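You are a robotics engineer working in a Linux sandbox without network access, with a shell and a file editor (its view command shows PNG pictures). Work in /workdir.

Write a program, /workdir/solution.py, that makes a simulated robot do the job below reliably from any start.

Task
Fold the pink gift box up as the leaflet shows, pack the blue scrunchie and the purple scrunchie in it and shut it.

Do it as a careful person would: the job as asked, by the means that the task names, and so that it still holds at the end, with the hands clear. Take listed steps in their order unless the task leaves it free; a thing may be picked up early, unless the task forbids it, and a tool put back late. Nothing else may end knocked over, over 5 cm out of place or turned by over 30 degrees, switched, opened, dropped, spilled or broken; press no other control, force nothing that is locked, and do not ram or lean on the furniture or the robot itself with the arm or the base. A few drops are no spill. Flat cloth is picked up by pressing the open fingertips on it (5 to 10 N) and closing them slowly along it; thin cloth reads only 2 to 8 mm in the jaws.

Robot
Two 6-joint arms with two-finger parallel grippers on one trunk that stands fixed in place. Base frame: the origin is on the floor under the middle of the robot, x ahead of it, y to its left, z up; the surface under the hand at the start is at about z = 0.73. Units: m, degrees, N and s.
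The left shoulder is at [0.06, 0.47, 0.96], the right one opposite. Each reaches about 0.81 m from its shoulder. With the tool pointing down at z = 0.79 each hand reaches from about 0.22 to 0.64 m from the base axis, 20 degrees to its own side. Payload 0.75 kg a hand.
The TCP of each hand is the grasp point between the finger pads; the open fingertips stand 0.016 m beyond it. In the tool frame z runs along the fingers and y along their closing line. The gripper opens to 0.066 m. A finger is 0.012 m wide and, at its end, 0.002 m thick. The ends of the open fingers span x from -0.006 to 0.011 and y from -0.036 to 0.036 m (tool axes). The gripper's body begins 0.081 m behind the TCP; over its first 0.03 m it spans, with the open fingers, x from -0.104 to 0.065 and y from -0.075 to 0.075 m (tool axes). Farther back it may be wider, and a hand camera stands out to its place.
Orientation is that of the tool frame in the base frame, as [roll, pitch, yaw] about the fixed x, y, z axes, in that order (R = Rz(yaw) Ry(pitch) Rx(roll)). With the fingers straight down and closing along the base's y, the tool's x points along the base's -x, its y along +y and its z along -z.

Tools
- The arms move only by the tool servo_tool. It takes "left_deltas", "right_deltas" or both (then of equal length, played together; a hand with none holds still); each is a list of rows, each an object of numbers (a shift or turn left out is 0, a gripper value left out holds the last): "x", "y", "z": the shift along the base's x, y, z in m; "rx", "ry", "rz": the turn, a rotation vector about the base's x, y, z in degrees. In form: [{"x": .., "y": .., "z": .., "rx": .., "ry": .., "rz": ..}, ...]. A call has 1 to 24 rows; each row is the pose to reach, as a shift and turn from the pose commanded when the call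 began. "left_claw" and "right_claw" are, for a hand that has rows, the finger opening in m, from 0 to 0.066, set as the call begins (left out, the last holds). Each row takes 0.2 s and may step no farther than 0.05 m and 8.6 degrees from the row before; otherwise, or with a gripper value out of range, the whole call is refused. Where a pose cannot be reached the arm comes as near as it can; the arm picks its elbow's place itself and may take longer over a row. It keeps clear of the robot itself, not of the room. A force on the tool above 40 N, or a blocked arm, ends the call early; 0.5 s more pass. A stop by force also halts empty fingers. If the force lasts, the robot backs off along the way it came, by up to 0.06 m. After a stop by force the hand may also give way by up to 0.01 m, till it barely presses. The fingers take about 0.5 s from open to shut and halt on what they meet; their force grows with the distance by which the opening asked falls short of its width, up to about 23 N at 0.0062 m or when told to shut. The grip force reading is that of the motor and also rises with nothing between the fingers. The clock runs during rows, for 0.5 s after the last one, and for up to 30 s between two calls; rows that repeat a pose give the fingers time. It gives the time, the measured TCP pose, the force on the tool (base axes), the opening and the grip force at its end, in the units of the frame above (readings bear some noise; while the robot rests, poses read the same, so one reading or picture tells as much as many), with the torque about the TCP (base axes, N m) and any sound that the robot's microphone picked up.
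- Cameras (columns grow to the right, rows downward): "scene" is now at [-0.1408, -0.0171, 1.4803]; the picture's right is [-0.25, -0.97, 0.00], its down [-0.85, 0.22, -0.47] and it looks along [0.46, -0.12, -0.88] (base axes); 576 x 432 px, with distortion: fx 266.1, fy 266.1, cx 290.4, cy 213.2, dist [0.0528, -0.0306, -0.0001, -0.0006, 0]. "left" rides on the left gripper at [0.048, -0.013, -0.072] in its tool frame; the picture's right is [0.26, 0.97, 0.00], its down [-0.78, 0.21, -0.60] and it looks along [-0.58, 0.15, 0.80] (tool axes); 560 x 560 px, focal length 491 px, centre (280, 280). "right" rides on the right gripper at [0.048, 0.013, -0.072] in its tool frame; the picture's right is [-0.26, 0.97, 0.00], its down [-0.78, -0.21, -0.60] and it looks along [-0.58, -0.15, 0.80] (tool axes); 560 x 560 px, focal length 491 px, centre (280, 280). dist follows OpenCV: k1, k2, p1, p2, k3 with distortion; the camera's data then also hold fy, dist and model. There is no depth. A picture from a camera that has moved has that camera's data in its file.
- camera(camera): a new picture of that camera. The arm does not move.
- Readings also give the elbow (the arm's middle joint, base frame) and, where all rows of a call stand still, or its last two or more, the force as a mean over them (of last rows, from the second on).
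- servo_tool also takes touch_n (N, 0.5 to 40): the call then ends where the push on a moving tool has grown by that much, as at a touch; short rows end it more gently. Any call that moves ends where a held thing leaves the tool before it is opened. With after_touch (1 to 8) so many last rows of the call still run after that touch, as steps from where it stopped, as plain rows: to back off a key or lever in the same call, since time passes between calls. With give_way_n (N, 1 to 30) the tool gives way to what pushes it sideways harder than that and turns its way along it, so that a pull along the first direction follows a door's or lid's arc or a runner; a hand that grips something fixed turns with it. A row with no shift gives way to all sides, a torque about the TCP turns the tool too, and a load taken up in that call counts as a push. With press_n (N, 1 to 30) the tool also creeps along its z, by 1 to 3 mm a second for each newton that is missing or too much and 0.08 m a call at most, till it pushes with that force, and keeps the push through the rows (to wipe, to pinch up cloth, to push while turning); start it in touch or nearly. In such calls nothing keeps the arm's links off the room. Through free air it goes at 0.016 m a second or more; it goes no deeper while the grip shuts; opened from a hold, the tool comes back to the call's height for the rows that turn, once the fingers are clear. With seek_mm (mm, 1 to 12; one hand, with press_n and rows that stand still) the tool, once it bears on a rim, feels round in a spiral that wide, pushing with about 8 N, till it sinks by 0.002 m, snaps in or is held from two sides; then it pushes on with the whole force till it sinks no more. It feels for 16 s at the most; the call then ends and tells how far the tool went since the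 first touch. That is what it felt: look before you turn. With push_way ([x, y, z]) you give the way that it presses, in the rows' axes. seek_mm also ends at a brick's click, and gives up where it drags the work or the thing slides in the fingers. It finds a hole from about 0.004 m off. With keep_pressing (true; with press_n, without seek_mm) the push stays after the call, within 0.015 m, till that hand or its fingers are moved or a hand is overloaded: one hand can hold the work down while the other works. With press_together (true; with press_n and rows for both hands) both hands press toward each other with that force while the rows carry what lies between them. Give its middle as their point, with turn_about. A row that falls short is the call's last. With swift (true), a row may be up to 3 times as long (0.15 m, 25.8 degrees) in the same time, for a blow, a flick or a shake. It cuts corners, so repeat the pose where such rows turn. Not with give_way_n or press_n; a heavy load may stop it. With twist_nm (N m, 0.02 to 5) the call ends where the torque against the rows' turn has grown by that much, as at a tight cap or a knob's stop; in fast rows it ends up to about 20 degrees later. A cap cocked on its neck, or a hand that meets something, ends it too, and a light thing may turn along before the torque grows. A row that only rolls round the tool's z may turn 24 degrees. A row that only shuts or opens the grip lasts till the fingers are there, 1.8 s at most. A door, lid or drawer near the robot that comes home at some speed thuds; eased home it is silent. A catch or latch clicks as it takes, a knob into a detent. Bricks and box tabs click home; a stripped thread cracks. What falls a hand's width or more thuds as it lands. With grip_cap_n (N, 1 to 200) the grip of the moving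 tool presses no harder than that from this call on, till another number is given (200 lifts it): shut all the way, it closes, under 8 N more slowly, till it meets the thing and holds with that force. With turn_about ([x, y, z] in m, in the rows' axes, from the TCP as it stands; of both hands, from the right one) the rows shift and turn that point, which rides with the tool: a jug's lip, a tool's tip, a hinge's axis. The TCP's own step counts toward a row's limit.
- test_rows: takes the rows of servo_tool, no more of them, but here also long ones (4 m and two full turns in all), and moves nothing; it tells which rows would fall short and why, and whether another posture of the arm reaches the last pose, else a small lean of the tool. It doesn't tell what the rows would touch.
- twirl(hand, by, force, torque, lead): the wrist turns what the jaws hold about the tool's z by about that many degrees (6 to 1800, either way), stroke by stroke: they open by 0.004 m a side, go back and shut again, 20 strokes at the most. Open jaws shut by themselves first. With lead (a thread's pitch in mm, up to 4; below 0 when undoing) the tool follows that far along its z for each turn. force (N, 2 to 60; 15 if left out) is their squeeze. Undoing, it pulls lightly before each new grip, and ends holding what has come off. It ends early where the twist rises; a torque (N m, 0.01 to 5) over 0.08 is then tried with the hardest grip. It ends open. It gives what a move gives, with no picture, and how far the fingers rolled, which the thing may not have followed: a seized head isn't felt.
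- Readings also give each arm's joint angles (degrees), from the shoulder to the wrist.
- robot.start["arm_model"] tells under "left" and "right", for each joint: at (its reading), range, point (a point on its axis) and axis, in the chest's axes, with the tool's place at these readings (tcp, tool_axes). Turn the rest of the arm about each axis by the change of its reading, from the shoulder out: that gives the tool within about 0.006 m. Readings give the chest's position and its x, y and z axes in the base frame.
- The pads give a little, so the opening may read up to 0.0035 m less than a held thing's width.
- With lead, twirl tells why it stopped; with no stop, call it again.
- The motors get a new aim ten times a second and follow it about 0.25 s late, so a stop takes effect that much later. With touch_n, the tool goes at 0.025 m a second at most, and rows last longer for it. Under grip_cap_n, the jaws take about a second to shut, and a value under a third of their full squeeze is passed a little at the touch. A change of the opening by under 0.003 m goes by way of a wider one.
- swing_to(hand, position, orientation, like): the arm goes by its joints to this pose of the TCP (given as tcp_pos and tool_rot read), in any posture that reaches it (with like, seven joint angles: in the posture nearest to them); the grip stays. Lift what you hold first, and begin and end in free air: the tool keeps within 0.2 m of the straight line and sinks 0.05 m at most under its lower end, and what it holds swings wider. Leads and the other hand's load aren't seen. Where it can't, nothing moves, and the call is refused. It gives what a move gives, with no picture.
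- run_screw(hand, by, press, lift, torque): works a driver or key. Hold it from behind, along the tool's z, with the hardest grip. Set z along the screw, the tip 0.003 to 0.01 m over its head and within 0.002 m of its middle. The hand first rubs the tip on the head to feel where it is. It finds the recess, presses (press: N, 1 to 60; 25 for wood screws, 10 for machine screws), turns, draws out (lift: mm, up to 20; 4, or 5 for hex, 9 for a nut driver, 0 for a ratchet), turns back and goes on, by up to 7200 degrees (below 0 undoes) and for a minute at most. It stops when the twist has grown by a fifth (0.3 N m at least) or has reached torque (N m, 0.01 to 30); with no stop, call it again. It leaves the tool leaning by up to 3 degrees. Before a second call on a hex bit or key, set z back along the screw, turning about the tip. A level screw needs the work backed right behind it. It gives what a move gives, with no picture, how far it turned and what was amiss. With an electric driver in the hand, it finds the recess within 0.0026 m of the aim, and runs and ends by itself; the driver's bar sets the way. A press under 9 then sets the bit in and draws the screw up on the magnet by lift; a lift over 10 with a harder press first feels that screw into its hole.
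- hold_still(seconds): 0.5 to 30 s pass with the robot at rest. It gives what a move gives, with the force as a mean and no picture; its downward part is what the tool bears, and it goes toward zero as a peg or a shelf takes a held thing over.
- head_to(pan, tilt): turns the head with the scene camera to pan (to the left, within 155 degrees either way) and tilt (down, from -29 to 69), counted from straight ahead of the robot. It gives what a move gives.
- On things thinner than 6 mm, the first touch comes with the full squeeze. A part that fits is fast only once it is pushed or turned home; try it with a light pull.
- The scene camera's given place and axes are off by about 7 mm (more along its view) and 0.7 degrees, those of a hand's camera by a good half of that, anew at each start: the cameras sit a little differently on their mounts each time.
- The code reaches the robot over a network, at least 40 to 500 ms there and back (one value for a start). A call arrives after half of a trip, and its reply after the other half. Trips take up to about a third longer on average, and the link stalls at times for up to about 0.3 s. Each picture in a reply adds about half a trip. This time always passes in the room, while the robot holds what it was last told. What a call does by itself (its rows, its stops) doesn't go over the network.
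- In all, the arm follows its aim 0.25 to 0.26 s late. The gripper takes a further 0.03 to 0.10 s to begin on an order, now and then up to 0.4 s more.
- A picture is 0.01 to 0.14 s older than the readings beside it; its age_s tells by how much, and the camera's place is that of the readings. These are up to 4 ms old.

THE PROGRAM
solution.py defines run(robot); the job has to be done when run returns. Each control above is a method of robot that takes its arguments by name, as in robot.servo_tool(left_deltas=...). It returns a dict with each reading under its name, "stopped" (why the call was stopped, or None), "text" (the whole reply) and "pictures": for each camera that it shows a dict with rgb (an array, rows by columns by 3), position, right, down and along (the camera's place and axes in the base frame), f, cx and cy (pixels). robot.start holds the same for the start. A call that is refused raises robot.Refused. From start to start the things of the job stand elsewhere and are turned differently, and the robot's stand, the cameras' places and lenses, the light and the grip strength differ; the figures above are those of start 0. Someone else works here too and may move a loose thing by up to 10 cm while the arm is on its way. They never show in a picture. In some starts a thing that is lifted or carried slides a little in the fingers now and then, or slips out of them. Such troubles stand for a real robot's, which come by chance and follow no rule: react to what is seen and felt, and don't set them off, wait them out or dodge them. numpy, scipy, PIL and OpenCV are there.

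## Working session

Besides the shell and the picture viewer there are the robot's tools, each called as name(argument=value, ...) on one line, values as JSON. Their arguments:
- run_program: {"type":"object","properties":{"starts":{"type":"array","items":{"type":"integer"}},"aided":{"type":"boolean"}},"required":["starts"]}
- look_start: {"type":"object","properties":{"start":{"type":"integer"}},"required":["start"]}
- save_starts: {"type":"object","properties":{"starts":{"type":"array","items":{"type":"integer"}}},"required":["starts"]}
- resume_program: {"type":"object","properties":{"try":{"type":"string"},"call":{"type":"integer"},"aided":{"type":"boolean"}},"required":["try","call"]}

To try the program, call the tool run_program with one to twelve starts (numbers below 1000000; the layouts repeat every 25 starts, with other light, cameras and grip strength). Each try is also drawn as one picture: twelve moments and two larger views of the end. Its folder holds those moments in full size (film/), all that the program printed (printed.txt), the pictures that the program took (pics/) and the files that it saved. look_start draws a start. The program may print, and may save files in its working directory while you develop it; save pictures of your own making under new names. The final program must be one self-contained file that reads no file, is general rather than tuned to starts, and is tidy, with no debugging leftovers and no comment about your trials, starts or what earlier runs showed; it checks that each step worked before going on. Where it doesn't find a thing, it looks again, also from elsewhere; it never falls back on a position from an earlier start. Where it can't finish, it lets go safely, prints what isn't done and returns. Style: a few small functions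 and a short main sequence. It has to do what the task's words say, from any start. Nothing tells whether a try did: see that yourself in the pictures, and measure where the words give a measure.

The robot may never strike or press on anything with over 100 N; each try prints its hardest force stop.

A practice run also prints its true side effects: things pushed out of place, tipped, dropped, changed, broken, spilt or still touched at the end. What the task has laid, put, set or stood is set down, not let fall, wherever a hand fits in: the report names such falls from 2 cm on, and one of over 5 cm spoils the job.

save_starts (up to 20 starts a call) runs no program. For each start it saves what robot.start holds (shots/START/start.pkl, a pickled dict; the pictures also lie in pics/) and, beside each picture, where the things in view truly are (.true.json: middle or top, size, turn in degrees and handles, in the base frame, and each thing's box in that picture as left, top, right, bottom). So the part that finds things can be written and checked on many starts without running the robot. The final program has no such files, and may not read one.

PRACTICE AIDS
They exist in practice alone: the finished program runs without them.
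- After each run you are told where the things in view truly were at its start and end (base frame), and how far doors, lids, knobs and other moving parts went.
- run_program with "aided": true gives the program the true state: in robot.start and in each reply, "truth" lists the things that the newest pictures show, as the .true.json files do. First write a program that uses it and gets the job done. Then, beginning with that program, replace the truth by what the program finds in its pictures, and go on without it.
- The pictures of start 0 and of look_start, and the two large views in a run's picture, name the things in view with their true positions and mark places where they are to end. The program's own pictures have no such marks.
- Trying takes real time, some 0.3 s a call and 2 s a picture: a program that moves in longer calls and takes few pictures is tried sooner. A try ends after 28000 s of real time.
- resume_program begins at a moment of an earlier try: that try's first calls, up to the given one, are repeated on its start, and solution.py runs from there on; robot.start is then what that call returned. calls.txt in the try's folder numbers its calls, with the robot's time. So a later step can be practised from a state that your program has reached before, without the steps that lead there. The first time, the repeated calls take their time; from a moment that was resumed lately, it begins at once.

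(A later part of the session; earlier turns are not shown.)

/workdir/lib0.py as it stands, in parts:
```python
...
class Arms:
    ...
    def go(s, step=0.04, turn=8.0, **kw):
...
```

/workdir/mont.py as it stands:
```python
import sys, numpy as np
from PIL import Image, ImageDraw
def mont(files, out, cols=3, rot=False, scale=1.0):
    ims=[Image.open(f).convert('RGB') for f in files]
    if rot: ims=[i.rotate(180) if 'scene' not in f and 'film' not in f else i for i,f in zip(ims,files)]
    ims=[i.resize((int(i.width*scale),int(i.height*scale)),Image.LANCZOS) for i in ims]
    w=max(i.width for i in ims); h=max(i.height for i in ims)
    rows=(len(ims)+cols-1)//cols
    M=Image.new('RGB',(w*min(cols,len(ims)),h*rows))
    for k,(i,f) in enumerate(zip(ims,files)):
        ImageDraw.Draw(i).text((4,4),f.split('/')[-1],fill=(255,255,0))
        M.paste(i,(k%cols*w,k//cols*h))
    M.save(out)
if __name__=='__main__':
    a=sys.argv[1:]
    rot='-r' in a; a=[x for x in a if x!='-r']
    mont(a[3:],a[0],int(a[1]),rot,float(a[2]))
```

View /workdir/tmp/a.png

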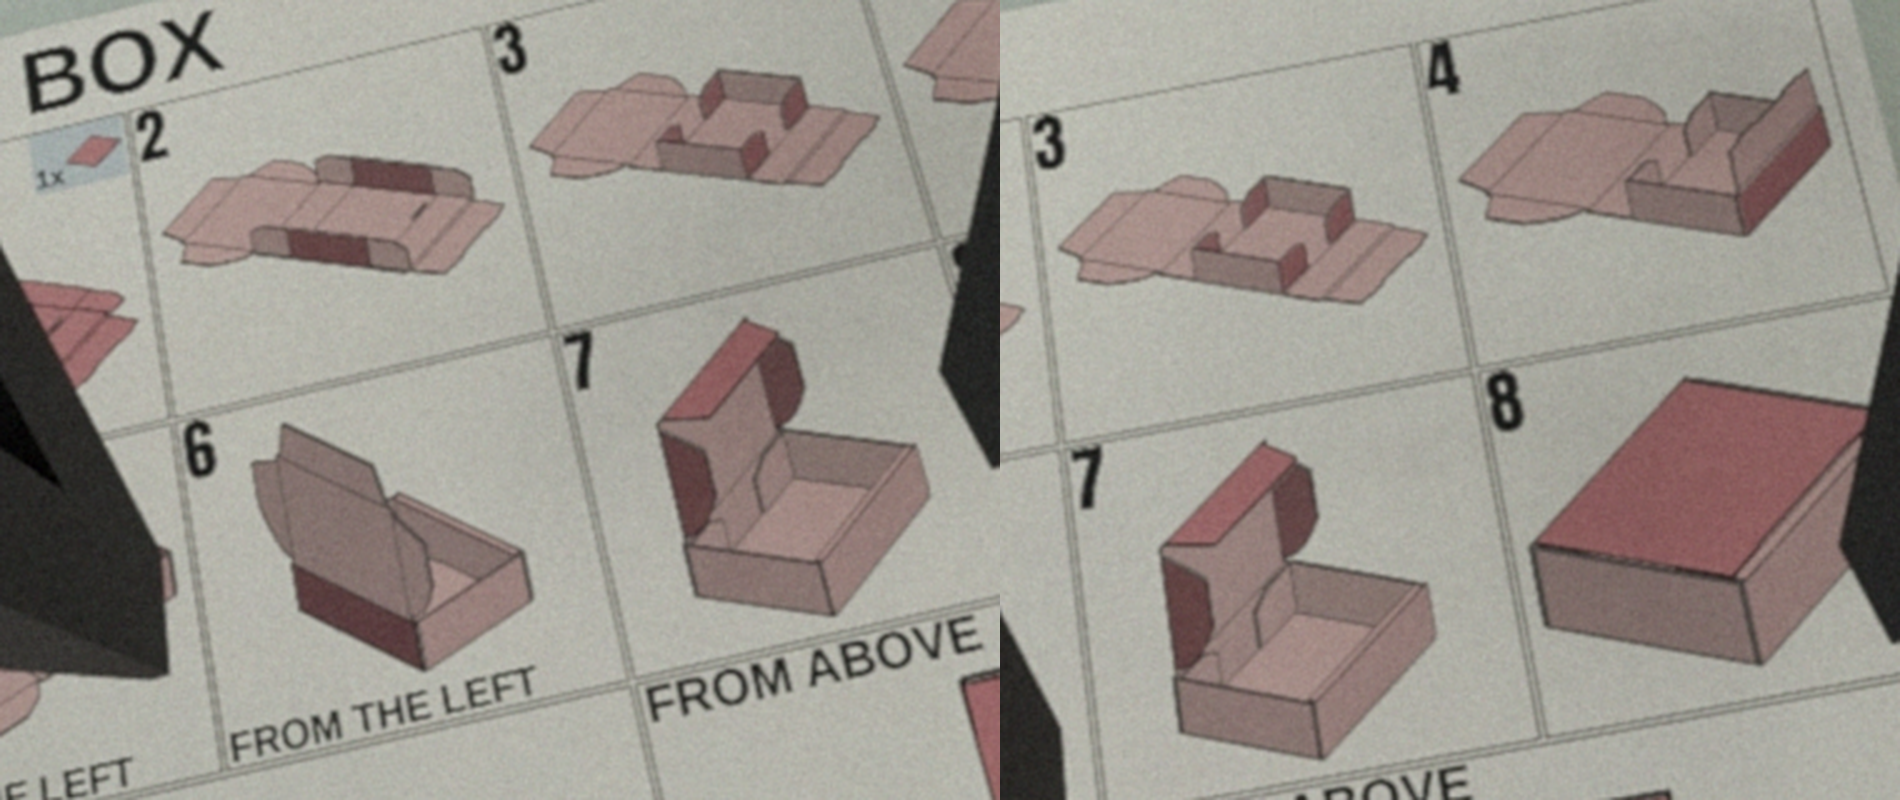

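View /workdir/runs/003_start0/film.png

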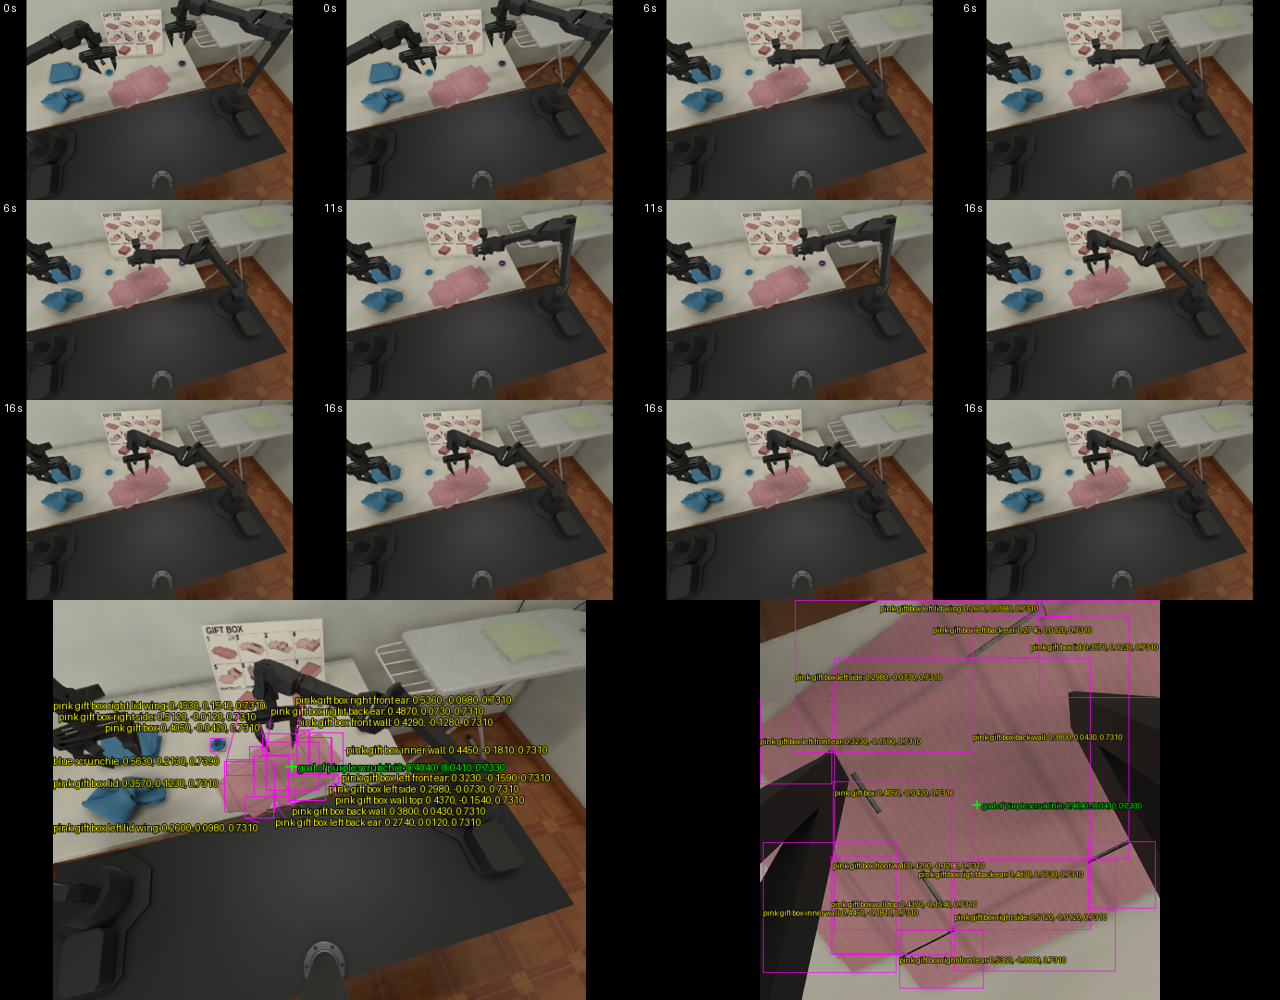

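```bash
cd /workdir; cat > kin.py <<'EOF'
import numpy as np
from scipy.spatial.transform import Rotation as Rot
SH = {'left': np.array([0.06, 0.47, 0.96]), 'right': np.array([0.06, -0.47, 0.96])}
L1, L2, L3, OFF = 0.30594, 0.300, 0.1997, np.arctan2(0.06, 0.3)
def Rx(a): c, s = np.cos(a), np.sin(a); return np.array([[1, 0, 0], [0, c, -s], [0, s, c]])
def Ry(a): c, s = np.cos(a), np.sin(a); return np.array([[c, 0, s], [0, 1, 0], [-s, 0, c]])
def Rz(a): c, s = np.cos(a), np.sin(a); return np.array([[c, -s, 0], [s, c, 0], [0, 0, 1]])
TOOL = Ry(np.pi / 2)
MIR = {'left': np.array([-1, 1, 1, -1, 1, -1]), 'right': np.ones(6)}
def joints(r, h):
    return np.radians(np.array(r[h + '_joint angles'])[[0, 1, 3, 4, 5, 6]]) * MIR[h]
def fk(h, q, full=False):
    R1 = Rz(q[0]); R2 = R1 @ Ry(q[1]); e = SH[h] + R2 @ np.array([0.06, 0, 0.3])
    R3 = R2 @ Ry(q[2] - np.pi / 2); w = e + R3[:, 0] * L2
    R4 = R3 @ Rx(q[3]); R5 = R4 @ Ry(q[4]); R6 = R5 @ Rx(q[5]); p = w + R5[:, 0] * L3
    if not full: return p, R6 @ TOOL
    ax = [R1[:, 2], R2[:, 1], R3[:, 1], R3[:, 0], R5[:, 1], R5[:, 0]]; pt = [SH[h], SH[h], e, w, w, w]
    J = np.array([np.r_[np.cross(a, p - o), a] for a, o in zip(ax, pt)]).T
    return p, R6 @ TOOL, J, e, w
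def ik(h, p, R, near=None):
    R6 = R @ TOOL.T; w = p - R6[:, 0] * L3 - SH[h]
    q0 = np.arctan2(w[1], w[0]); rr = np.hypot(w[0], w[1]); d = np.linalg.norm(w)
    if d > L1 + L2 - 1e-4: return None
    a = np.arccos((L1 ** 2 + d * d - L2 ** 2) / (2 * L1 * d)); b = np.arccos((L1 ** 2 + L2 ** 2 - d * d) / (2 * L1 * L2))
    q1 = np.arctan2(rr, w[2]) - a - OFF; q2 = np.pi - b + OFF
    M = (Rz(q0) @ Ry(q1 + q2 - np.pi / 2)).T @ R6
    q4 = np.arccos(np.clip(M[0, 0], -1, 1)); q3 = np.arctan2(M[1, 0], -M[2, 0]); q5 = np.arctan2(M[0, 1], M[0, 2])
    q = np.array([q0, q1, q2, q3, q4, q5])
    if near is not None:
        wrap = lambda x: (x + np.pi) % (2 * np.pi) - np.pi
        alt = np.array([q0, q1, q2, wrap(q3 + np.pi), -q4, wrap(q5 + np.pi)])
        if np.abs(alt - near).sum() < np.abs(q - near).sum(): q = alt
    return q
def pose(r, h):
    return np.array(r[h + '_tcp_pos']), Rot.from_euler('xyz', r[h + '_tool_rot'], degrees=True).as_matrix()
EOF
python3 -c "
from kin import *
import pickle
np.set_printoptions(precision=4,suppress=True,linewidth=200)
for i in (0,2,7,12):
  s=pickle.load(open(f'shots/{i}/start.pkl','rb'))
  for h in ('left','right'):
    q=joints(s,h); p,R=fk(h,q); p2,R2=pose(s,h)
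    print(h,p-p2,Rot.from_matrix(R@R2.T).as_rotvec(degrees=True),np.degrees(ik(h,p2,R2)-q), s['chest position'])
    c=s['pictures'][h]; print('   cam',R2.T@(c['position']-p2),R2.T@c['right'],R2.T@c['down'],R2.T@c['along'],c['f'],c['cx'],c['cy'])
  c=s['pictures']['scene'];print(c['position'],c['f'],c['dist'],c['cx'],c['cy'])
"
```

```text
left [-0.0001 -0.0008 -0.0005] [ 0.0035  0.0615 -0.0966] [ 0.0584 -0.1543  0.1215  0.0455 -0.0082 -0.0425] [-0.0, -0.0, 0.96]
   cam [ 0.0485 -0.0124 -0.0722] [0.2567 0.9665 0.0001] [-0.7755  0.2061 -0.5968] [-0.5769  0.1531  0.8023] 491.2 280.0 280.0
right [ 0.0002  0.0004 -0.0002] [-0.0134  0.085  -0.0023] [-0.0186 -0.1423  0.1482 -0.0329 -0.0856 -0.018 ] [-0.0, -0.0, 0.96]
   cam [ 0.0479  0.0133 -0.0708] [-0.2563  0.9666  0.0004] [-0.7753 -0.2054 -0.5972] [-0.5772 -0.1534  0.8021] 491.2 280.0 280.0
[-0.1408 -0.0171  1.4803] 266.1 [ 0.0528 -0.0306 -0.0001 -0.0006  0.    ] 290.4 213.2
left [ 0.0001  0.0005 -0.0001] [ 0.0067  0.0547 -0.0189] [-0.0258 -0.0981  0.1078 -0.0407 -0.0486 -0.0403] [0.0002, 0.0, 0.96]
   cam [ 0.048  -0.012  -0.0723] [ 0.256   0.9667 -0.0011] [-0.7768  0.2051 -0.5954] [-0.5753  0.1533  0.8035] 491.2 280.0 280.0
right [ 0.0004  0.0003 -0.0006] [-0.111   0.1227  0.0918] [-0.0021 -0.2215  0.179   0.0065 -0.1231  0.089 ] [0.0002, 0.0, 0.96]
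   cam [ 0.0474  0.0128 -0.0709] [-0.2555  0.9669  0.0012] [-0.7768 -0.2044 -0.5955] [-0.5756 -0.1531  0.8033] 491.2 280.0 280.0
[-0.1347  0.0094  1.4846] 291.2 [ 0.0528 -0.0306 -0.0001 -0.0006  0.    ] 290.4 213.2
left [-0.     -0.0004 -0.    ] [ 0.0826  0.0445 -0.0976] [ 0.0278 -0.1421  0.2026 -0.0031 -0.1543 -0.0701] [-0.0, -0.0, 0.9599]
   cam [ 0.0484 -0.0122 -0.0723] [0.2542 0.9672 0.0008] [-0.7753  0.2043 -0.5976] [-0.5781  0.1513  0.8019] 491.2 280.0 280.0
right [0.0005 0.0007 0.0003] [ 0.0356 -0.0229  0.0988] [-0.0585 -0.0967  0.1818 -0.0278 -0.0533  0.0447] [-0.0, -0.0, 0.9599]
   cam [ 0.0477  0.0132 -0.0706] [-0.2573  0.9663  0.0013] [-0.7749 -0.2054 -0.5977] [-0.5774 -0.1548  0.8017] 491.2 280.0 280.0
[-0.1455  0.0028  1.4745] 245.9 [ 0.0528 -0.0306 -0.0001 -0.0006  0.    ] 290.4 213.2
left [ 0.0004 -0.0006  0.0004] [-0.0909  0.0145 -0.0978] [ 0.0015 -0.0716  0.1673  0.0863 -0.0609 -0.116 ] [0.0001, -0.0, 0.9598]
   cam [ 0.0484 -0.0122 -0.0722] [0.2562 0.9667 0.0029] [-0.7755  0.2073 -0.5965] [-0.5771  0.1506  0.8026] 491.2 280.0 280.0
right [0.     0.0001 0.0002] [ 0.0268  0.0035 -0.0043] [-0.0006 -0.0113  0.0544 -0.016  -0.0214 -0.0052] [0.0001, -0.0, 0.9598]
   cam [ 0.048   0.0131 -0.071 ] [-0.2563  0.9665  0.0019] [-0.7751 -0.2042 -0.598 ] [-0.5776 -0.1548  0.8016] 491.2 280.0 280.0
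[-0.1272  0.0227  1.4969] 249.8 [ 0.0528 -0.0306 -0.0001 -0.0006  0.    ] 290.4 213.2
```

```bash
cd /workdir; cat kin.py lib0.py > solution.py; cat >> solution.py <<'EOF'
import pickle
def tool(h, p, tilt, daz, roll):
    az = np.arctan2(p[1] - SH[h][1], p[0] - SH[h][0]) + np.radians(daz)
    return Rz(az) @ Ry(np.radians(90 - tilt)) @ Rx(np.radians(roll)) @ TOOL
def run(robot):
    A = Arms(robot); rng = np.random.default_rng(1); log = []
    def rec(r, pics=None):
        log.append(({k: v for k, v in r.items() if k != 'pictures'}, {h: (A.cmd[h][0], A.cmd[h][1].as_matrix()) for h in A.cmd}, pics))
    for it in range(24):
        G = {}
        for h, sg in (('left', 1), ('right', -1)):
            while True:
                p = np.array([rng.uniform(0.3, 0.45), sg * rng.uniform(0.09, 0.22) - 0.02, rng.uniform(0.81, 0.88)])
                R = tool(h, p, rng.uniform(0, 45), rng.uniform(-25, 25), rng.uniform(-60, 60))
                q = ik(h, p, R)
                if q is not None and q[2] > 0.6 and q[4] > 0.25: break
            G[h] = (p, Rot.from_matrix(R))
        rec(A.go(**G))
        r = robot.hold_still(seconds=1.0)
        rec(r, {h: robot.camera(camera=h)['pictures'][h] for h in G})
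        d = {h: rng.normal(size=3) for h in G}
        for k in range(6):
            sgn = 1 if k < 3 else -1
            G = {h: (G[h][0] + sgn * d[h] / np.linalg.norm(d[h]) * 0.004, G[h][1]) for h in G}
            rec(A.go(**G))
    pickle.dump(log, open('log.pkl', 'wb'))
EOF
```

```text
(no output)
```

run_program(starts=[0], aided=true)

```text
start 0: the program ran to its end; ended at 218 s after 240 calls; force stops 0; side effects: none; picture: runs/004_start0/film.png
truly, at the start (base frame, m): pink gift box middle [0.405, -0.042, 0.731], turned 16.0 degrees; blue scrunchie middle [0.563, 0.213, 0.739], turned -127.0 degrees; pink gift box inside top [0.404, -0.041, 0.733], turned 16.0 degrees; purple scrunchie middle [0.506, -0.358, 0.739], turned -65.0 degrees; pink gift box lid middle [0.357, 0.123, 0.731], turned to -0.0 degrees (shut 90.0, open 0.0); pink gift box lid flap middle [0.336, 0.199, 0.731], turned to 0.0 degrees (shut 90.0, open 0.0); pink gift box left lid wing middle [0.26, 0.098, 0.731], turned to 0.0 degrees (shut 90.0, open 0.0); pink gift box back wall middle [0.38, 0.043, 0.731], turned to -0.0 degrees (shut 90.0, open 0.0); pink gift box inner wall middle [0.445, -0.181, 0.731], turned to -0.0 degrees (shut 90.0, open 0.0); pink gift box right lid wing middle [0.453, 0.154, 0.731], turned to 0.0 degrees (shut 90.0, open 0.0); pink gift box wall top middle [0.437, -0.154, 0.731], turned to -0.0 degrees (shut 90.0, open 0.0); pink gift box left back ear middle [0.274, 0.012, 0.731], turned to 0.0 degrees (shut 90.0, open 0.0); pink gift box left front ear middle [0.323, -0.159, 0.731], turned to -0.0 degrees (shut 90.0, open 0.0); pink gift box front wall middle [0.429, -0.128, 0.731], turned to -0.0 degrees (shut 90.0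, open 0.0); pink gift box right back ear middle [0.487, 0.073, 0.731], turned to 0.0 degrees (shut 90.0, open 0.0); pink gift box left side middle [0.298, -0.073, 0.731], turned to -0.0 degrees (shut 90.0, open 0.0)
truly, at the end (base frame, m): pink gift box middle [0.405, -0.042, 0.731], turned 16.0 degrees; blue scrunchie middle [0.563, 0.213, 0.739], turned -127.0 degrees; pink gift box inside top [0.404, -0.041, 0.733], turned 16.0 degrees; purple scrunchie middle [0.506, -0.358, 0.739], turned -65.0 degrees; pink gift box wall top middle [0.437, -0.154, 0.731], turned to -0.0 degrees (shut 90.0, open 0.0); pink gift box front wall middle [0.429, -0.128, 0.731], turned to -0.0 degrees (shut 90.0, open 0.0); pink gift box inner wall middle [0.445, -0.181, 0.731], turned to -0.0 degrees (shut 90.0, open 0.0); pink gift box left lid wing middle [0.26, 0.098, 0.731], turned to 0.0 degrees (shut 90.0, open 0.0); pink gift box lid middle [0.357, 0.123, 0.731], turned to -0.0 degrees (shut 90.0, open 0.0); pink gift box left back ear middle [0.274, 0.012, 0.731], turned to 0.0 degrees (shut 90.0, open 0.0); pink gift box left front ear middle [0.323, -0.159, 0.731], turned to -0.0 degrees (shut 90.0, open 0.0); pink gift box back wall middle [0.38, 0.043, 0.731], turned to -0.0 degrees (shut 90.0, open 0.0); pink gift box lid flap middle [0.336, 0.199, 0.731], turned to 0.0 degrees (shut 90.0, open 0.0); pink gift box right front ear middle [0.536, -0.098, 0.731], turned to -0.0 degrees (shut 90.0, open 0.0); pink gift box left side middle [0.298, -0.073, 0.731], turned to -0.0 degrees (shut 90.0, open 0.0); pink gift box right side middle [0.512, -0.012, 0.731], turned to -0.0 degrees (shut 90.0, open 0.0)
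truly, parts that move: pink gift box lid turns from 90 (shut) to 0 (open) degrees: -0 at the start, -0 to -0 on the way, -0 at the end; pink gift box lid flap turns from 90 (shut) to 0 (open) degrees: 0 at the start, 0 to 0 on the way, 0 at the end; pink gift box left lid wing turns from 90 (shut) to 0 (open) degrees: 0 at the start, 0 to 0 on the way, 0 at the end; pink gift box back wall turns from 90 (shut) to 0 (open) degrees: -0 at the start, -0 to -0 on the way, -0 at the end; pink gift box inner wall turns from 90 (shut) to 0 (open) degrees: -0 at the start, -0 to -0 on the way, -0 at the end; pink gift box right lid wing turns from 90 (shut) to 0 (open) degrees: 0 at the start, 0 to 0 on the way, 0 at the end; pink gift box wall top turns from 90 (shut) to 0 (open) degrees: -0 at the start, -0 to -0 on the way, -0 at the end; pink gift box left back ear turns from 90 (shut) to 0 (open) degrees: 0 at the start, 0 to 0 on the way, 0 at the end
```

```bash
cd /workdir; cat > an1.py <<'EOF'
from kin import *
import pickle
np.set_printoptions(precision=3,suppress=True,linewidth=200)
log=pickle.load(open('runs/004_start0/log.pkl','rb'))
print([k for k in log[1][0]][-8:])
for h in ('left','right'):
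    D=[];T=[];Q=[];DQ=[];E=[];prev=None
    for r,c,pics in log:
        q=joints(r,h); qc=ik(h,*c[h]); p,R,J,e,w=fk(h,q,True)
        D.append(qc-q);T.append(J.T@np.r_[r[h+'_contact_force'],r[h+'_moment']]);Q.append(q);E.append(np.array(r[h+'_tcp_pos'])-c[h][0])
    D,T,Q,E=map(np.array,(D,T,Q,E))
    print(h,'pos err mean',E.mean(0)*1e3,'std',E.std(0)*1e3)
    print('D mean',np.degrees(D.mean(0)),'std',np.degrees(D.std(0)))
    for j in range(6):
        G=np.c_[np.sin(Q[:,1]),np.cos(Q[:,1]),np.sin(Q[:,1]+Q[:,2]),np.cos(Q[:,1]+Q[:,2]),np.ones(len(Q))]
        A=np.c_[T[:,j],G]; x=np.linalg.lstsq(A,D[:,j],rcond=None)[0]
        print(j,'Kp',-1/x[0],np.degrees(x[1:]),'res deg',np.degrees(np.std(A@x-D[:,j])),'tau range',np.percentile(T[:,j],[5,50,95]))
    if h=='right':
        for i in range(32): print(i%8,np.degrees(D[i]),T[i],E[i]*1e3)
EOF
python3 an1.py
```

```text
['right_width', 'right_grip_force', 'right_joint angles', 'right_elbow', 'chest position', 'chest axes', 'head pan, tilt', 'truth']
left pos err mean [-9.46  -6.711 24.733] std [1.74  1.834 5.739]
D mean [  2.482   0.466   6.451  -8.994 -10.156  16.464] std [ 1.536  2.343  2.157 22.323  6.163 23.145]
0 Kp 257.64435431978933 [-13.044 -16.895   3.242  -1.121  19.546] res deg 1.2737385224471678 tau range [-0.68   0.031  0.551]
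1 Kp 369.10882040139927 [ -6.549  -2.637 -36.33   11.9    42.406] res deg 1.0911114355898826 tau range [-1.46   0.548  2.142]
2 Kp 344.7715764632517 [ -1.232 -13.73   -3.337   8.964  26.778] res deg 1.6266124693146875 tau range [-3.286 -0.234  3.953]
3 Kp -2.750638313245067 [  135.674   235.935   655.294  -331.76  -1001.246] res deg 11.465588818886282 tau range [-0.177  0.015  0.202]
4 Kp -647.4992985057557 [ -27.2    -16.785 -205.231  115.29   248.323] res deg 3.2748177335668722 tau range [-2.084 -0.09   2.326]
5 Kp 1.6302726897095385 [-143.118 -244.379 -683.887  347.072 1051.14 ] res deg 12.09680733499843 tau range [-0.054  0.002  0.066]
right pos err mean [ -4.559 -14.089  19.169] std [1.91  1.467 4.613]
D mean [ 1.234  3.956 -1.473 -1.31  -2.677 -3.686] std [0.341 0.986 0.779 3.614 1.581 3.921]
0 Kp 277.5726388399324 [ 0.635  5.151  1.251 -0.135 -4.911] res deg 0.30578481956670506 tau range [-0.586  0.004  0.644]
1 Kp 314.7900608923059 [ -5.959 -19.348  -2.654  -4.266  23.602] res deg 0.7166295583126668 tau range [-1.42   0.362  1.806]
2 Kp 322.775633392981 [ 0.405 19.288 -6.948 12.239 -7.139] res deg 0.2899327903384877 tau range [-3.04  -0.07   3.478]
3 Kp 107.12004435696265 [ 36.579 108.217 -65.864  54.884 -29.338] res deg 2.9904639887182487 tau range [-0.184 -0.01   0.18 ]
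4 Kp -878.2805657967374 [  2.314 -10.807 -42.281  22.439  53.88 ] res deg 0.6300961626076209 tau range [-1.742  0.042  1.998]
5 Kp -3.6838486758940894 [ -39.568 -118.281   76.3    -63.905   21.093] res deg 3.1717674777210996 tau range [-0.065 -0.001  0.056]
0 [ 0.999  3.849 -1.795 -0.487 -2.562 -5.161] [-0.298  0.655  3.241 -0.195  2.113 -0.01 ] [ -5.555 -13.604  22.728]
1 [ 0.999  3.749 -1.595 -0.587 -2.562 -4.961] [-0.136  0.814  3.346 -0.129  2.063  0.019] [ -5.255 -12.804  23.028]
2 [ 0.943  3.706 -1.787 -0.581 -2.427 -5.019] [ 0.407  1.236  3.903  0.065  2.193 -0.013] [ -5.843 -11.842  22.181]
3 [ 0.99   3.867 -1.991 -0.576 -2.282 -4.974] [ 0.458  0.748  3.645  0.101  2.181 -0.004] [ -6.031 -12.38   22.733]
4 [ 1.04   3.833 -2.01  -0.57  -2.228 -4.826] [ 0.446  1.333  3.88   0.064  2.104 -0.005] [ -5.119 -13.118  23.085]
5 [ 1.29   3.167 -1.191 -0.576 -2.382 -4.574] [ 0.038 -0.75  -1.293 -0.089 -0.767 -0.024] [ -1.431 -12.88   21.133]
6 [ 1.343  2.506 -0.987 -0.581 -2.527 -4.519] [-0.028 -0.62  -2.647 -0.105 -1.701 -0.081] [ -2.043 -13.242  16.481]
7 [ 1.299  1.949 -0.995 -0.587 -2.562 -4.461] [-0.349 -0.167 -3.235 -0.215 -2.202 -0.048] [ -3.155 -14.004  11.528]
0 [ 0.762  2.197 -0.92   0.052 -2.861 -4.829] [-0.012  0.356 -2.222 -0.011 -1.499  0.025] [ -5.349 -12.777  11.614]
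1 [ 0.762  2.297 -0.92   0.152 -2.861 -5.129] [ 0.701  0.53  -1.844  0.213 -1.416  0.038] [ -5.249 -13.077  11.814]
2 [ 1.022  2.436 -1.431  0.159 -2.654 -4.939] [-0.433  1.855  1.234 -0.01   0.022  0.056] [ -5.954 -15.933  10.625]
3 [ 0.978  2.582 -1.551  0.169 -2.742 -4.957] [-0.127  1.968  1.959  0.09   0.423  0.02 ] [ -6.76  -16.588  11.136]
4 [ 0.831  2.734 -1.682  0.181 -2.727 -5.081] [-0.351  2.006  2.307  0.072  0.619  0.015] [ -6.966 -15.844  12.447]
5 [ 0.578  2.582 -1.051  0.269 -3.142 -5.457] [-0.337  0.851 -0.098 -0.053 -0.189  0.036] [ -6.76  -13.088  13.936]
6 [ 0.622  2.436 -0.631  0.459 -3.254 -5.439] [ 0.48  -0.43  -3.363  0.017 -1.867 -0.013] [ -4.754 -12.633  14.825]
7 [ 0.562  2.397 -0.72   0.452 -3.161 -5.529] [ 0.338 -0.236 -3.068 -0.039 -1.71  -0.003] [ -5.249 -12.377  13.414]
0 [ 1.249  2.776 -0.913 -0.302 -3.388 -5.066] [-0.118  0.023 -3.145 -0.105 -1.632 -0.065] [ -2.941 -15.287  13.008]
1 [ 1.149  2.876 -1.013 -0.502 -3.288 -4.866] [-0.113  0.199 -2.512 -0.038 -1.312 -0.019] [ -3.641 -14.787  12.708]
2 [ 0.828  2.807 -0.973 -0.39  -2.955 -5.02 ] [ 0.308  0.259 -2.75   0.012 -1.741 -0.065] [ -4.263 -12.525  13.449]
3 [ 0.804  2.742 -0.843 -0.382 -2.915 -5.071] [ 0.136  0.853 -2.14   0.032 -1.619 -0.004] [ -4.586 -11.863  13.19 ]
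4 [ 0.878  2.682 -0.723 -0.478 -2.867 -4.919] [-0.284  0.439 -2.572 -0.045 -1.774  0.01 ] [ -3.708 -11.801  13.231]
5 [ 1.104  3.142 -0.943 -0.682 -3.215 -4.671] [-0.241  0.509 -0.941 -0.011 -0.605  0.032] [ -3.786 -13.563  16.09 ]
6 [ 1.228  3.707 -1.073 -0.69  -3.455 -4.62 ] [-0.251  0.412  0.29  -0.036  0.263  0.016] [ -3.963 -14.725  18.649]
7 [ 1.149  4.176 -1.213 -0.702 -3.388 -4.566] [-0.157 -0.902 -0.281  0.051  0.259  0.054] [ -3.941 -14.787  21.808]
0 [ 1.752  3.875 -0.829  2.983 -4.25  -8.233] [-0.447  0.123 -1.434  0.017 -0.969 -0.035] [ -1.607 -13.578  19.5  ]
1 [ 1.652  3.875 -0.829  2.683 -4.25  -8.033] [-0.268  0.183 -1.386  0.003 -0.891 -0.077] [ -2.107 -13.578  19.4  ]
2 [ 1.784  3.298 -0.612  2.418 -4.429 -7.6  ] [-0.698  0.367 -2.399  0.129 -1.494  0.009] [ -1.52  -13.27   16.633]
3 [ 1.921  3.124 -0.605  2.133 -4.499 -7.344] [-0.592  1.047 -2.122  0.17  -1.47   0.057] [ -1.134 -14.061  14.966]
4 [ 1.762  3.252 -0.608  2.131 -4.458 -7.368] [-0.775  0.801 -2.384  0.117 -1.596  0.007] [ -1.547 -13.553  15.399]
5 [ 1.521  3.824 -0.905  2.633 -4.599 -7.944] [ 0.257  0.323 -1.239  0.139 -0.726  0.002] [ -4.134 -13.661  17.966]
6 [ 1.484  4.398 -1.212  2.718 -4.629 -8.1  ] [ 0.782 -0.142  0.542  0.035  0.42  -0.037] [ -5.42  -13.87   21.033]
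7 [ 1.352  4.875 -1.429  2.883 -4.65  -8.333] [ 0.599 -0.007  2.372 -0.174  1.323 -0.042] [ -7.107 -13.778  23.7  ]
```

```bash
cd /workdir; python3 -c "
import pickle,numpy as np
log=pickle.load(open('runs/004_start0/log.pkl','rb'))
print(log[0][0]['text'][:1500]); print(log[0][1])
for i,(r,c,p) in enumerate(log):
    for l in r['text'].split('\n'):
        if ':' not in l or 'reach' in l or 'short' in l or 'stop' in l: print(i,l[:200])
print([ (t['name'],t.get('now')) for t in log[9][0]['truth']])
"
```

```text
t: 3.0
left_tcp_pos: [0.369, 0.1816, 0.855]
left_tool_rot: [-169.7, 35.7, 148.3]
left_contact_force: [1.7, -1.0, 1.2]
left_moment: [-0.04, 0.17, -0.16]
left_width: 0.066
left_grip_force: 0.0
left_joint angles: [40.7, 10.1, 0.0, 130.1, 57.6, 5.9, -50.2]
left_elbow: [0.1439, 0.3978, 1.245]
left hand out of reach, approached as far as the arm can: row 7 (row 7: the arm can't take that pose from this posture; short by 0.005 m and 2.0 degrees)
right_tcp_pos: [0.4186, -0.1768, 0.8712]
right_tool_rot: [179.3, 0.8, -138.2]
right_contact_force: [-7.5, -7.0, 0.7]
right_moment: [-0.09, 0.02, 0.01]
right_width: 0.066
right_grip_force: 0.0
right_joint angles: [39.0, 27.1, 0.0, 88.3, 0.8, 63.9, -3.2]
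right_elbow: [0.2081, -0.351, 1.2001]
left joints allow a turn about the tool's z of: [130.0, -230.0]
right joints allow a turn about the tool's z of: [170.0, -170.0]
chest position: [-0.0, -0.0, 0.96]
chest axes: [[1.0, 0.0, 0.0], [0.0, 1.0, 0.0], [0.0, 0.0, 1.0]]
head pan, tilt: [-14.4, 61.8]
{'left': (array([0.37677324, 0.19356028, 0.82009117]), array([[-0.58475787,  0.68717413,  0.43110318],
       [ 0.45836494,  0.71835815, -0.52331935],
       [-0.669298  , -0.10841253, -0.73504211]])), 'right': (array([ 0.42415539, -0.16319589,  0.84847156]), array([[-0.66622354, -0.74563723,  0.01308843],
       [-0.74543997,  0.66634986,  0.01723718],
       [-0.02157416,  0.00172717, -0.99976576]]))}
0 left hand out of reach, approached as far as the arm can: row 7 (row 7: the arm can't take that pose from this posture; short by 0.005 m and 2.0 degrees)
[('pink gift box', None), ('blue scrunchie', None), ('pink gift box inside', None), ('purple scrunchie', None), ('pink gift box inner wall', -0.0), ('pink gift box wall top', -0.0), ('pink gift box front wall', -0.0), ('pink gift box lid', -0.0), ('pink gift box left lid wing', 0.0), ('pink gift box left front ear', -0.0), ('pink gift box back wall', -0.0), ('pink gift box lid flap', 0.0), ('pink gift box left back ear', 0.0), ('pink gift box right front ear', -0.0), ('pink gift box right lid wing', 0.0), ('pink gift box right back ear', 0.0)]
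```

```bash
cd /workdir; cat > an1.py <<'EOF'
from kin import *
import pickle
from scipy.optimize import least_squares
np.set_printoptions(precision=3,suppress=True,linewidth=200)
log=pickle.load(open('runs/004_start0/log.pkl','rb'))
s0=pickle.load(open('shots/0/start.pkl','rb'))
for h in ('left','right'):
    p0,R0=pose(s0,h); p1,R1=log[0][1][h]
    n=max(max(int(np.ceil(np.linalg.norm(log[0][1][g][0]-pose(s0,g)[0])/.04)),int(np.ceil(np.degrees(Rot.from_matrix(log[0][1][g][1]@pose(s0,g)[1].T).magnitude())/8))) for g in SH)
    dp=-(p1-p0)*(n-7)/n; Ri=Rot.from_rotvec(Rot.from_matrix(R1@R0.T).as_rotvec()*7/n).as_matrix()@R0; C0=R1.T@Ri
    Q=np.array([joints(r,h) for r,c,p in log]); T=np.array([fk(h,q,True)[2].T@np.r_[r[h+'_contact_force'],r[h+'_moment']] for q,(r,c,p) in zip(Q,log)])
    def DD(x):
        C=C0@Rot.from_rotvec(x[3:]).as_matrix()
        return np.array([ik(h,c[h][0]+dp+x[:3],c[h][1]@C,q)-q for q,(r,c,p) in zip(Q,log)])
    def res(x,show=False):
        D=DD(x);o=[]
        for j in range(6):
            A=T[:,j:j+1]; k=np.linalg.lstsq(A,D[:,j],rcond=None)[0]; o.append((A@k-D[:,j])*(1 if j not in(3,5) else .3))
            if show: print(j,'Kp',-1/k[0],'res deg',np.degrees(np.std(A@k-D[:,j])),'D',np.degrees(np.percentile(D[:,j],[5,50,95])),'tau',np.percentile(T[:,j],[5,50,95]))
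        return np.concatenate(o)
    x=least_squares(res,np.zeros(6)).x; print(h,n,x[:3]*1e3,np.degrees(x[3:])); res(x,True)
    D=DD(x)
    E=np.array([np.array(r[h+'_tcp_pos'])-c[h][0]-dp-x[:3] for r,c,p in log]); print(E.mean(0)*1e3,E.std(0)*1e3)
    if h=='right':
        import matplotlib
EOF
python3 an1.py
```

```text
left 8 [-1.344 -1.45   6.841] [ 0.257  1.055 -0.879]
0 Kp 363.6910631670955 res deg 0.2496568643009207 D [-0.468 -0.007  0.37 ] tau [-0.68   0.031  0.551]
1 Kp 261.6216638489435 res deg 0.791169342782986 D [-1.551 -0.456  0.621] tau [-1.46   0.548  2.142]
2 Kp 339.71107794801503 res deg 0.3102706589275494 D [-1.137 -0.304  0.525] tau [-3.286 -0.234  3.953]
3 Kp 67.26587671915516 res deg 0.939401964354431 D [-1.126  0.005  1.528] tau [-0.177  0.015  0.202]
4 Kp -761.5129788168075 res deg 0.37395607621443305 D [-0.826 -0.128  0.474] tau [-2.084 -0.09   2.326]
5 Kp -23.545821521006012 res deg 0.9576040370322658 D [-1.585  0.109  1.114] tau [-0.054  0.002  0.066]
[-2.083  2.41  -5.396] [1.74  1.834 5.739]
right 8 [0.578 0.751 2.981] [-0.49  -0.564 -0.148]
0 Kp 257.2386994475013 res deg 0.20156697385981653 D [-0.358  0.011  0.368] tau [-0.586  0.004  0.644]
1 Kp 171.53275056235213 res deg 0.731491444880698 D [-1.521 -0.32   0.585] tau [-1.42   0.362  1.806]
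2 Kp 311.7821593610077 res deg 0.19511968508406952 D [-0.992 -0.274  0.275] tau [-3.04  -0.07   3.478]
3 Kp 208.9142488258023 res deg 0.6050065177290328 D [-1.106 -0.076  0.687] tau [-0.184 -0.01   0.18 ]
4 Kp -816.2981103457489 res deg 0.3678247184888962 D [-0.819 -0.226  0.359] tau [-1.742  0.042  1.998]
5 Kp -20.12609396525738 res deg 0.6187858235715287 D [-0.986  0.006  0.948] tau [-0.065 -0.001  0.056]
[-2.918 -2.676 -5.278] [1.91  1.467 4.613]Traceback (most recent call last):
  File "/workdir/an1.py", line 25, in <module>
    import matplotlib
ModuleNotFoundError: No module named 'matplotlib'
```

```bash
cd /workdir; sed -i 's/        import matplotlib/        for i in range(8,56): print(i%8,np.degrees(Q[i]+D[i]-Q[i-1]-D[i-1]).round(2),np.degrees(D[i]).round(2),(E[i]*1e3).round(1),log[i][0][h+"_contact_force"])/' an1.py; python3 an1.py | tail -48
```

```text
0 [ -3.51  -7.12  13.03  -6.29 -16.6   87.08] [-0.24 -1.72  0.15  0.2  -0.53 -0.24] [ -3.7  -1.4 -12.8] [7.0, 4.7, -2.5]
1 [0. 0. 0. 0. 0. 0.] [-0.24 -1.62  0.15  0.3  -0.53 -0.54] [ -3.6  -1.7 -12.6] [5.2, 5.4, -2.9]
2 [ 0.47  0.15 -0.5  -0.1   0.39  0.51] [ 0.03 -1.47 -0.35  0.29 -0.34 -0.33] [ -4.3  -4.5 -13.8] [0.1, -1.0, -4.5]
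3 [ 0.47  0.15 -0.51 -0.1   0.4   0.5 ] [ 0.01 -1.32 -0.46  0.29 -0.44 -0.33] [ -5.1  -5.2 -13.3] [-2.1, -1.8, -4.3]
4 [ 0.47  0.16 -0.52 -0.1   0.4   0.49] [-0.13 -1.16 -0.58  0.3  -0.44 -0.44] [ -5.3  -4.4 -12. ] [-2.7, -2.9, -4.2]
5 [-0.47 -0.16  0.52  0.1  -0.4  -0.49] [-0.39 -1.32  0.04  0.39 -0.84 -0.83] [ -5.1  -1.7 -10.5] [2.4, 0.9, -1.9]
6 [-0.47 -0.15  0.51  0.1  -0.4  -0.5 ] [-0.37 -1.47  0.45  0.59 -0.94 -0.83] [-3.1 -1.2 -9.6] [8.4, 7.0, -0.8]
7 [-0.47 -0.15  0.5   0.1  -0.39 -0.51] [-0.44 -1.52  0.35  0.6  -0.83 -0.94] [ -3.6  -1.  -11. ] [8.1, 6.4, -1.1]
0 [  8.16  -7.64   9.74   6.99 -13.31 -49.9 ] [ 0.12 -1.45  0.09  0.68 -0.64 -1.04] [ -1.3  -3.9 -11.4] [8.1, 7.2, -1.3]
1 [0. 0. 0. 0. 0. 0.] [ 0.02 -1.35 -0.01  0.48 -0.54 -0.84] [ -2.   -3.4 -11.7] [6.8, 6.1, -1.4]
2 [-0.44 -0.45  0.08  0.3   0.38 -0.64] [-0.31 -1.4  -0.03  0.58 -0.16 -0.98] [ -2.6  -1.1 -11. ] [6.6, 7.1, -2.5]
3 [-0.44 -0.44  0.07  0.29  0.38 -0.64] [-0.35 -1.44  0.04  0.57 -0.08 -1.02] [ -2.9  -0.5 -11.3] [6.3, 6.4, -3.9]
4 [-0.44 -0.44  0.06  0.29  0.39 -0.63] [-0.3  -1.48  0.1   0.46  0.01 -0.86] [ -2.1  -0.4 -11.2] [7.3, 6.0, -3.0]
5 [ 0.44  0.44 -0.06 -0.29 -0.39  0.63] [-0.05 -1.04 -0.06  0.27 -0.38 -0.62] [-2.1 -2.2 -8.4] [3.6, 2.7, -1.6]
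6 [ 0.44  0.44 -0.07 -0.29 -0.38  0.64] [ 0.09 -0.5  -0.13  0.28 -0.66 -0.58] [-2.3 -3.3 -5.8] [0.6, -0.2, -0.3]
7 [ 0.44  0.45 -0.08 -0.3  -0.38  0.64] [ 0.02 -0.05 -0.21  0.28 -0.64 -0.54] [-2.3 -3.4 -2.6] [-0.5, -0.9, 2.8]
0 [   2.05   -1.19    8.6    32.76  -10.61 -105.6 ] [ 0.37 -0.65  0.09 -0.05 -0.45  0.06] [ 0.  -2.2 -4.9] [3.6, 3.2, -1.7]
1 [0. 0. 0. 0. 0. 0.] [ 0.27 -0.65  0.09 -0.35 -0.45  0.26] [-0.5 -2.2 -5. ] [3.4, 3.4, -1.8]
2 [ 0.44 -0.58  0.28 -0.76  0.06  1.13] [ 0.41 -1.23  0.28 -0.51 -0.59  0.59] [ 0.1 -1.9 -7.8] [6.3, 5.8, -3.0]
3 [ 0.44 -0.58  0.27 -0.77  0.07  1.15] [ 0.55 -1.41  0.25 -0.69 -0.62  0.74] [ 0.5 -2.6 -9.5] [6.5, 6.6, -4.7]
4 [ 0.45 -0.58  0.26 -0.79  0.08  1.16] [ 0.39 -1.29  0.22 -0.57 -0.54  0.6 ] [ 0.1 -2.1 -9. ] [7.0, 6.5, -4.2]
5 [-0.45  0.58 -0.26  0.79 -0.08 -1.16] [ 0.15 -0.71 -0.05 -0.19 -0.72  0.14] [-2.5 -2.2 -6.5] [2.3, 4.3, -2.0]
6 [-0.44  0.58 -0.27  0.77 -0.07 -1.15] [ 0.11 -0.13 -0.32 -0.21 -0.79  0.09] [-3.8 -2.5 -3.4] [-2.6, -0.5, 0.6]
7 [-0.44  0.58 -0.28  0.76 -0.06 -1.13] [-0.03  0.35 -0.51 -0.15 -0.85 -0.04] [-5.5 -2.4 -0.7] [-5.6, -5.3, 1.7]
0 [-14.44   4.3  -13.33 -29.43  25.16  24.36] [ 0.13  0.55 -0.64 -0.79 -0.4   0.81] [-5.1 -1.8  0.5] [-8.6, -5.1, -0.8]
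1 [0. 0. 0. 0. 0. 0.] [ 0.23  0.45 -0.54 -0.69 -0.6   0.81] [-4.2 -2.3  0.6] [-6.9, -3.1, -0.7]
2 [ 0.25 -0.67  0.52 -0.07  0.13  0.3 ] [ 0.48 -0.22 -0.02 -0.76 -0.56  0.91] [-1.1 -2.7 -1.8] [-2.4, -0.7, -0.2]
3 [ 0.25 -0.67  0.51 -0.07  0.14  0.3 ] [ 0.53 -0.9   0.49 -0.73 -0.52  0.82] [ 0.7 -1.3 -4.4] [6.7, 4.3, 0.0]
4 [ 0.26 -0.67  0.5  -0.07  0.15  0.31] [ 0.49 -1.47  0.4  -0.7  -0.47  0.83] [-0.7 -2.  -9.2] [8.8, 4.5, -3.3]
5 [-0.26  0.67 -0.5   0.07 -0.15 -0.31] [ 0.23 -0.8  -0.11 -0.63 -0.72  0.52] [-4.2 -2.  -6.7] [-0.2, 1.7, -1.3]
6 [-0.25  0.67 -0.51  0.07 -0.14 -0.3 ] [ 0.08 -0.12 -0.62 -0.56 -0.86  0.31] [-6.7 -2.8 -4.2] [-5.1, -2.6, 0.0]
7 [-0.25  0.67 -0.52  0.07 -0.13 -0.3 ] [ 0.03  0.45 -0.74 -0.49 -0.9   0.31] [-6.8 -3.  -0.5] [-7.8, -3.7, 0.7]
0 [ 4.06  0.52 -2.35 -2.64 -3.06 12.03] [ 0.19  0.37 -0.7  -0.52 -0.56  0.34] [-5.1 -3.7 -2. ] [-7.2, -4.2, 1.0]
1 [0. 0. 0. 0. 0. 0.] [ 0.19  0.27 -0.7  -0.52 -0.46  0.34] [-4.3 -3.3 -1.5] [-3.9, -4.0, 1.9]
2 [ 0.41 -0.33  0.74 -0.14 -0.42  0.48] [ 0.2  -0.06  0.04 -0.66 -0.48  0.42] [-1.2 -1.2 -0.2] [3.3, 1.8, 3.3]
3 [ 0.41 -0.32  0.73 -0.14 -0.42  0.49] [ 0.31 -0.28  0.07 -0.6  -0.5   0.5 ] [-1.1 -2.1 -2.5] [4.5, 2.7, 2.5]
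4 [ 0.42 -0.32  0.72 -0.15 -0.41  0.5 ] [ 0.33 -0.6   0.08 -0.65 -0.41  0.5 ] [-1.1 -2.3 -4.9] [5.2, 3.5, 1.2]
5 [-0.42  0.32 -0.72  0.15  0.41 -0.5 ] [ 0.11 -0.28 -0.63 -0.5  -0.1   0.1 ] [-4.2 -2.3 -6. ] [-6.0, -3.0, -3.0]
6 [-0.41  0.32 -0.73  0.14  0.42 -0.49] [ 0.1  -0.06 -0.66 -0.36 -0.08  0.12] [-3.9 -2.2 -3.5] [-6.8, -4.9, -1.7]
7 [-0.41  0.33 -0.74  0.14  0.42 -0.48] [ 0.09  0.17 -0.6  -0.42 -0.06  0.14] [-3.4 -2.  -1.8] [-8.7, -5.3, -0.7]
0 [ 1.06 -7.99 13.4  -2.13 -6.72 27.18] [ 0.35 -1.62  0.4  -0.45 -0.58  0.52] [-0.7 -2.1 -9.8] [8.8, 4.2, -1.3]
1 [0. 0. 0. 0. 0. 0.] [ 0.25 -1.42  0.2  -0.25 -0.38  0.22] [-1.6 -2.6 -9.7] [7.9, 5.6, -1.5]
2 [ 0.06 -0.45  0.94 -0.03 -0.5   0.08] [ 0.31 -1.47  0.24 -0.28 -0.48  0.29] [-0.9 -2.5 -9.2] [7.7, 5.5, -1.8]
3 [ 0.06 -0.44  0.94 -0.03 -0.49  0.08] [ 0.37 -1.31  0.18 -0.31 -0.67  0.37] [-1.5 -3.3 -8.3] [8.2, 5.9, -1.8]
4 [ 0.06 -0.44  0.93 -0.03 -0.49  0.08] [ 0.23 -1.25  0.21 -0.33 -0.66  0.15] [-1.7 -2.3 -8.2] [8.0, 4.2, -0.8]
5 [-0.06  0.44 -0.93  0.03  0.49 -0.08] [ 0.07 -0.81 -0.72 -0.21 -0.17 -0.03] [-5.  -3.9 -9.3] [-2.4, -2.6, -4.8]
6 [-0.06  0.44 -0.94  0.03  0.49 -0.08] [ 0.01 -0.37 -0.76 -0.18  0.02 -0.11] [-4.7 -3.2 -6.4] [-5.7, -2.5, -2.4]
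7 [-0.06  0.45 -0.94  0.03  0.5  -0.08] [-0.05  0.08 -0.9  -0.15  0.02 -0.18] [-5.  -3.  -4.1] [-6.5, -5.0, -1.9]
```

```bash
cd /workdir; cat > rect0.py <<'EOF'
import pickle,json,numpy as np,cv2
from kin import *
def proj(c,P):
    X=(P-c['position'])@np.array([c['right'],c['down'],c['along']]).T
    x,y=X[...,0]/X[...,2],X[...,1]/X[...,2]
    if 'dist' in c:
        k1,k2,p1,p2,k3=c['dist'];r2=x*x+y*y;g=1+k1*r2+k2*r2*r2
        x,y=x*g+2*p1*x*y+p2*(r2+2*x*x),y*g+p1*(r2+2*y*y)+2*p2*x*y
    return np.stack([c['f']*x+c['cx'],c['f']*y+c['cy']],-1)
def truth(i):
    T={}
    for c in ['scene','left','right']:
        for t in json.load(open(f'shots/{i}/pics/000_{c}.true.json'))['things']: T[t['name']]=t
    return T
if __name__=='__main__':
  gy,gx=np.mgrid[-0.16:0.16:0.0005,-0.2:0.3:0.0005]
  acc=None;ims=[]
  for i in (5,2,6,8,9,11,15,17,20,21,22,23,24,3,0,12):
    s=pickle.load(open(f'shots/{i}/start.pkl','rb'));b=truth(i)['pink gift box'];c=s['pictures']['scene']
    P=np.stack([gy,gx,gx*0+0.001],-1)@Rz(np.radians(b['yaw'])).T+b['centre']
    uv=proj(c,P).astype(np.float32); im=cv2.remap(c['rgb'],uv[...,0],uv[...,1],cv2.INTER_CUBIC).astype(np.float32)
    p=np.clip((im[...,0]-im[...,1])/(im.sum(-1)+30)*8,0,1)*np.clip((im[...,2]-im[...,1]*.8)/10,0,1)
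    if acc is None: acc=p;W=np.eye(2,3,dtype=np.float32)
    else:
        sh,_=cv2.phaseCorrelate(acc,p); W=np.array([[1,0,sh[0]],[0,1,sh[1]]],np.float32)
        _,W=cv2.findTransformECC(acc,p,W,cv2.MOTION_AFFINE,(3,100,1e-5),None,5)
    ims.append(cv2.warpAffine(im,W,im.shape[1::-1],flags=cv2.INTER_LINEAR+cv2.WARP_INVERSE_MAP)); print(i,W.round(3).ravel())
  cv2.imwrite('tmp/a.png',np.median(ims,0)[...,::-1])
EOF
python3 rect0.py; P=runs/004_start0/pics; ls $P | head -30 | tr '\n' ' '; python3 mont.py tmp/b.png 6 0.5 -r $(ls $P/*.png | grep -v scene | head -20 | tail -18)
```

```text
5 [1. 0. 0. 0. 1. 0.]
2 [ 0.991  0.015 -9.619 -0.022  0.991 11.573]
6 [ 9.6600e-01 -1.0000e-03 -9.2100e-01 -3.0000e-03  9.4200e-01 -3.7039e+01]
000_left.json 000_left.png 000_right.json 000_right.png 000_scene.json 000_scene.png 003_left.json 003_left.png 004_right.json 004_right.png 015_left.json 015_left.png 016_right.json 016_right.png 027_left.json 027_left.png 028_right.json 028_right.png 038_left.json 038_left.png 039_right.json 039_right.png 050_left.json 050_left.png 051_right.json 051_right.png 061_left.json 061_left.png 062_right.json 062_right.png Traceback (most recent call last):
  File "/workdir/rect0.py", line 26, in <module>
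    _,W=cv2.findTransformECC(acc,p,W,cv2.MOTION_AFFINE,(3,100,1e-5),None,5)
        ~~~~~~~~~~~~~~~~~~~~^^^^^^^^^^^^^^^^^^^^^^^^^^^^^^^^^^^^^^^^^^^^^^^
cv2.error: OpenCV(4.12.0) /io/opencv/modules/video/src/ecc.cpp:589: error: (-7:Iterations do not converge) The algorithm stopped before its convergence. The correlation is going to be minimized. Images may be uncorrelated or non-overlapped in function 'findTransformECC'
```

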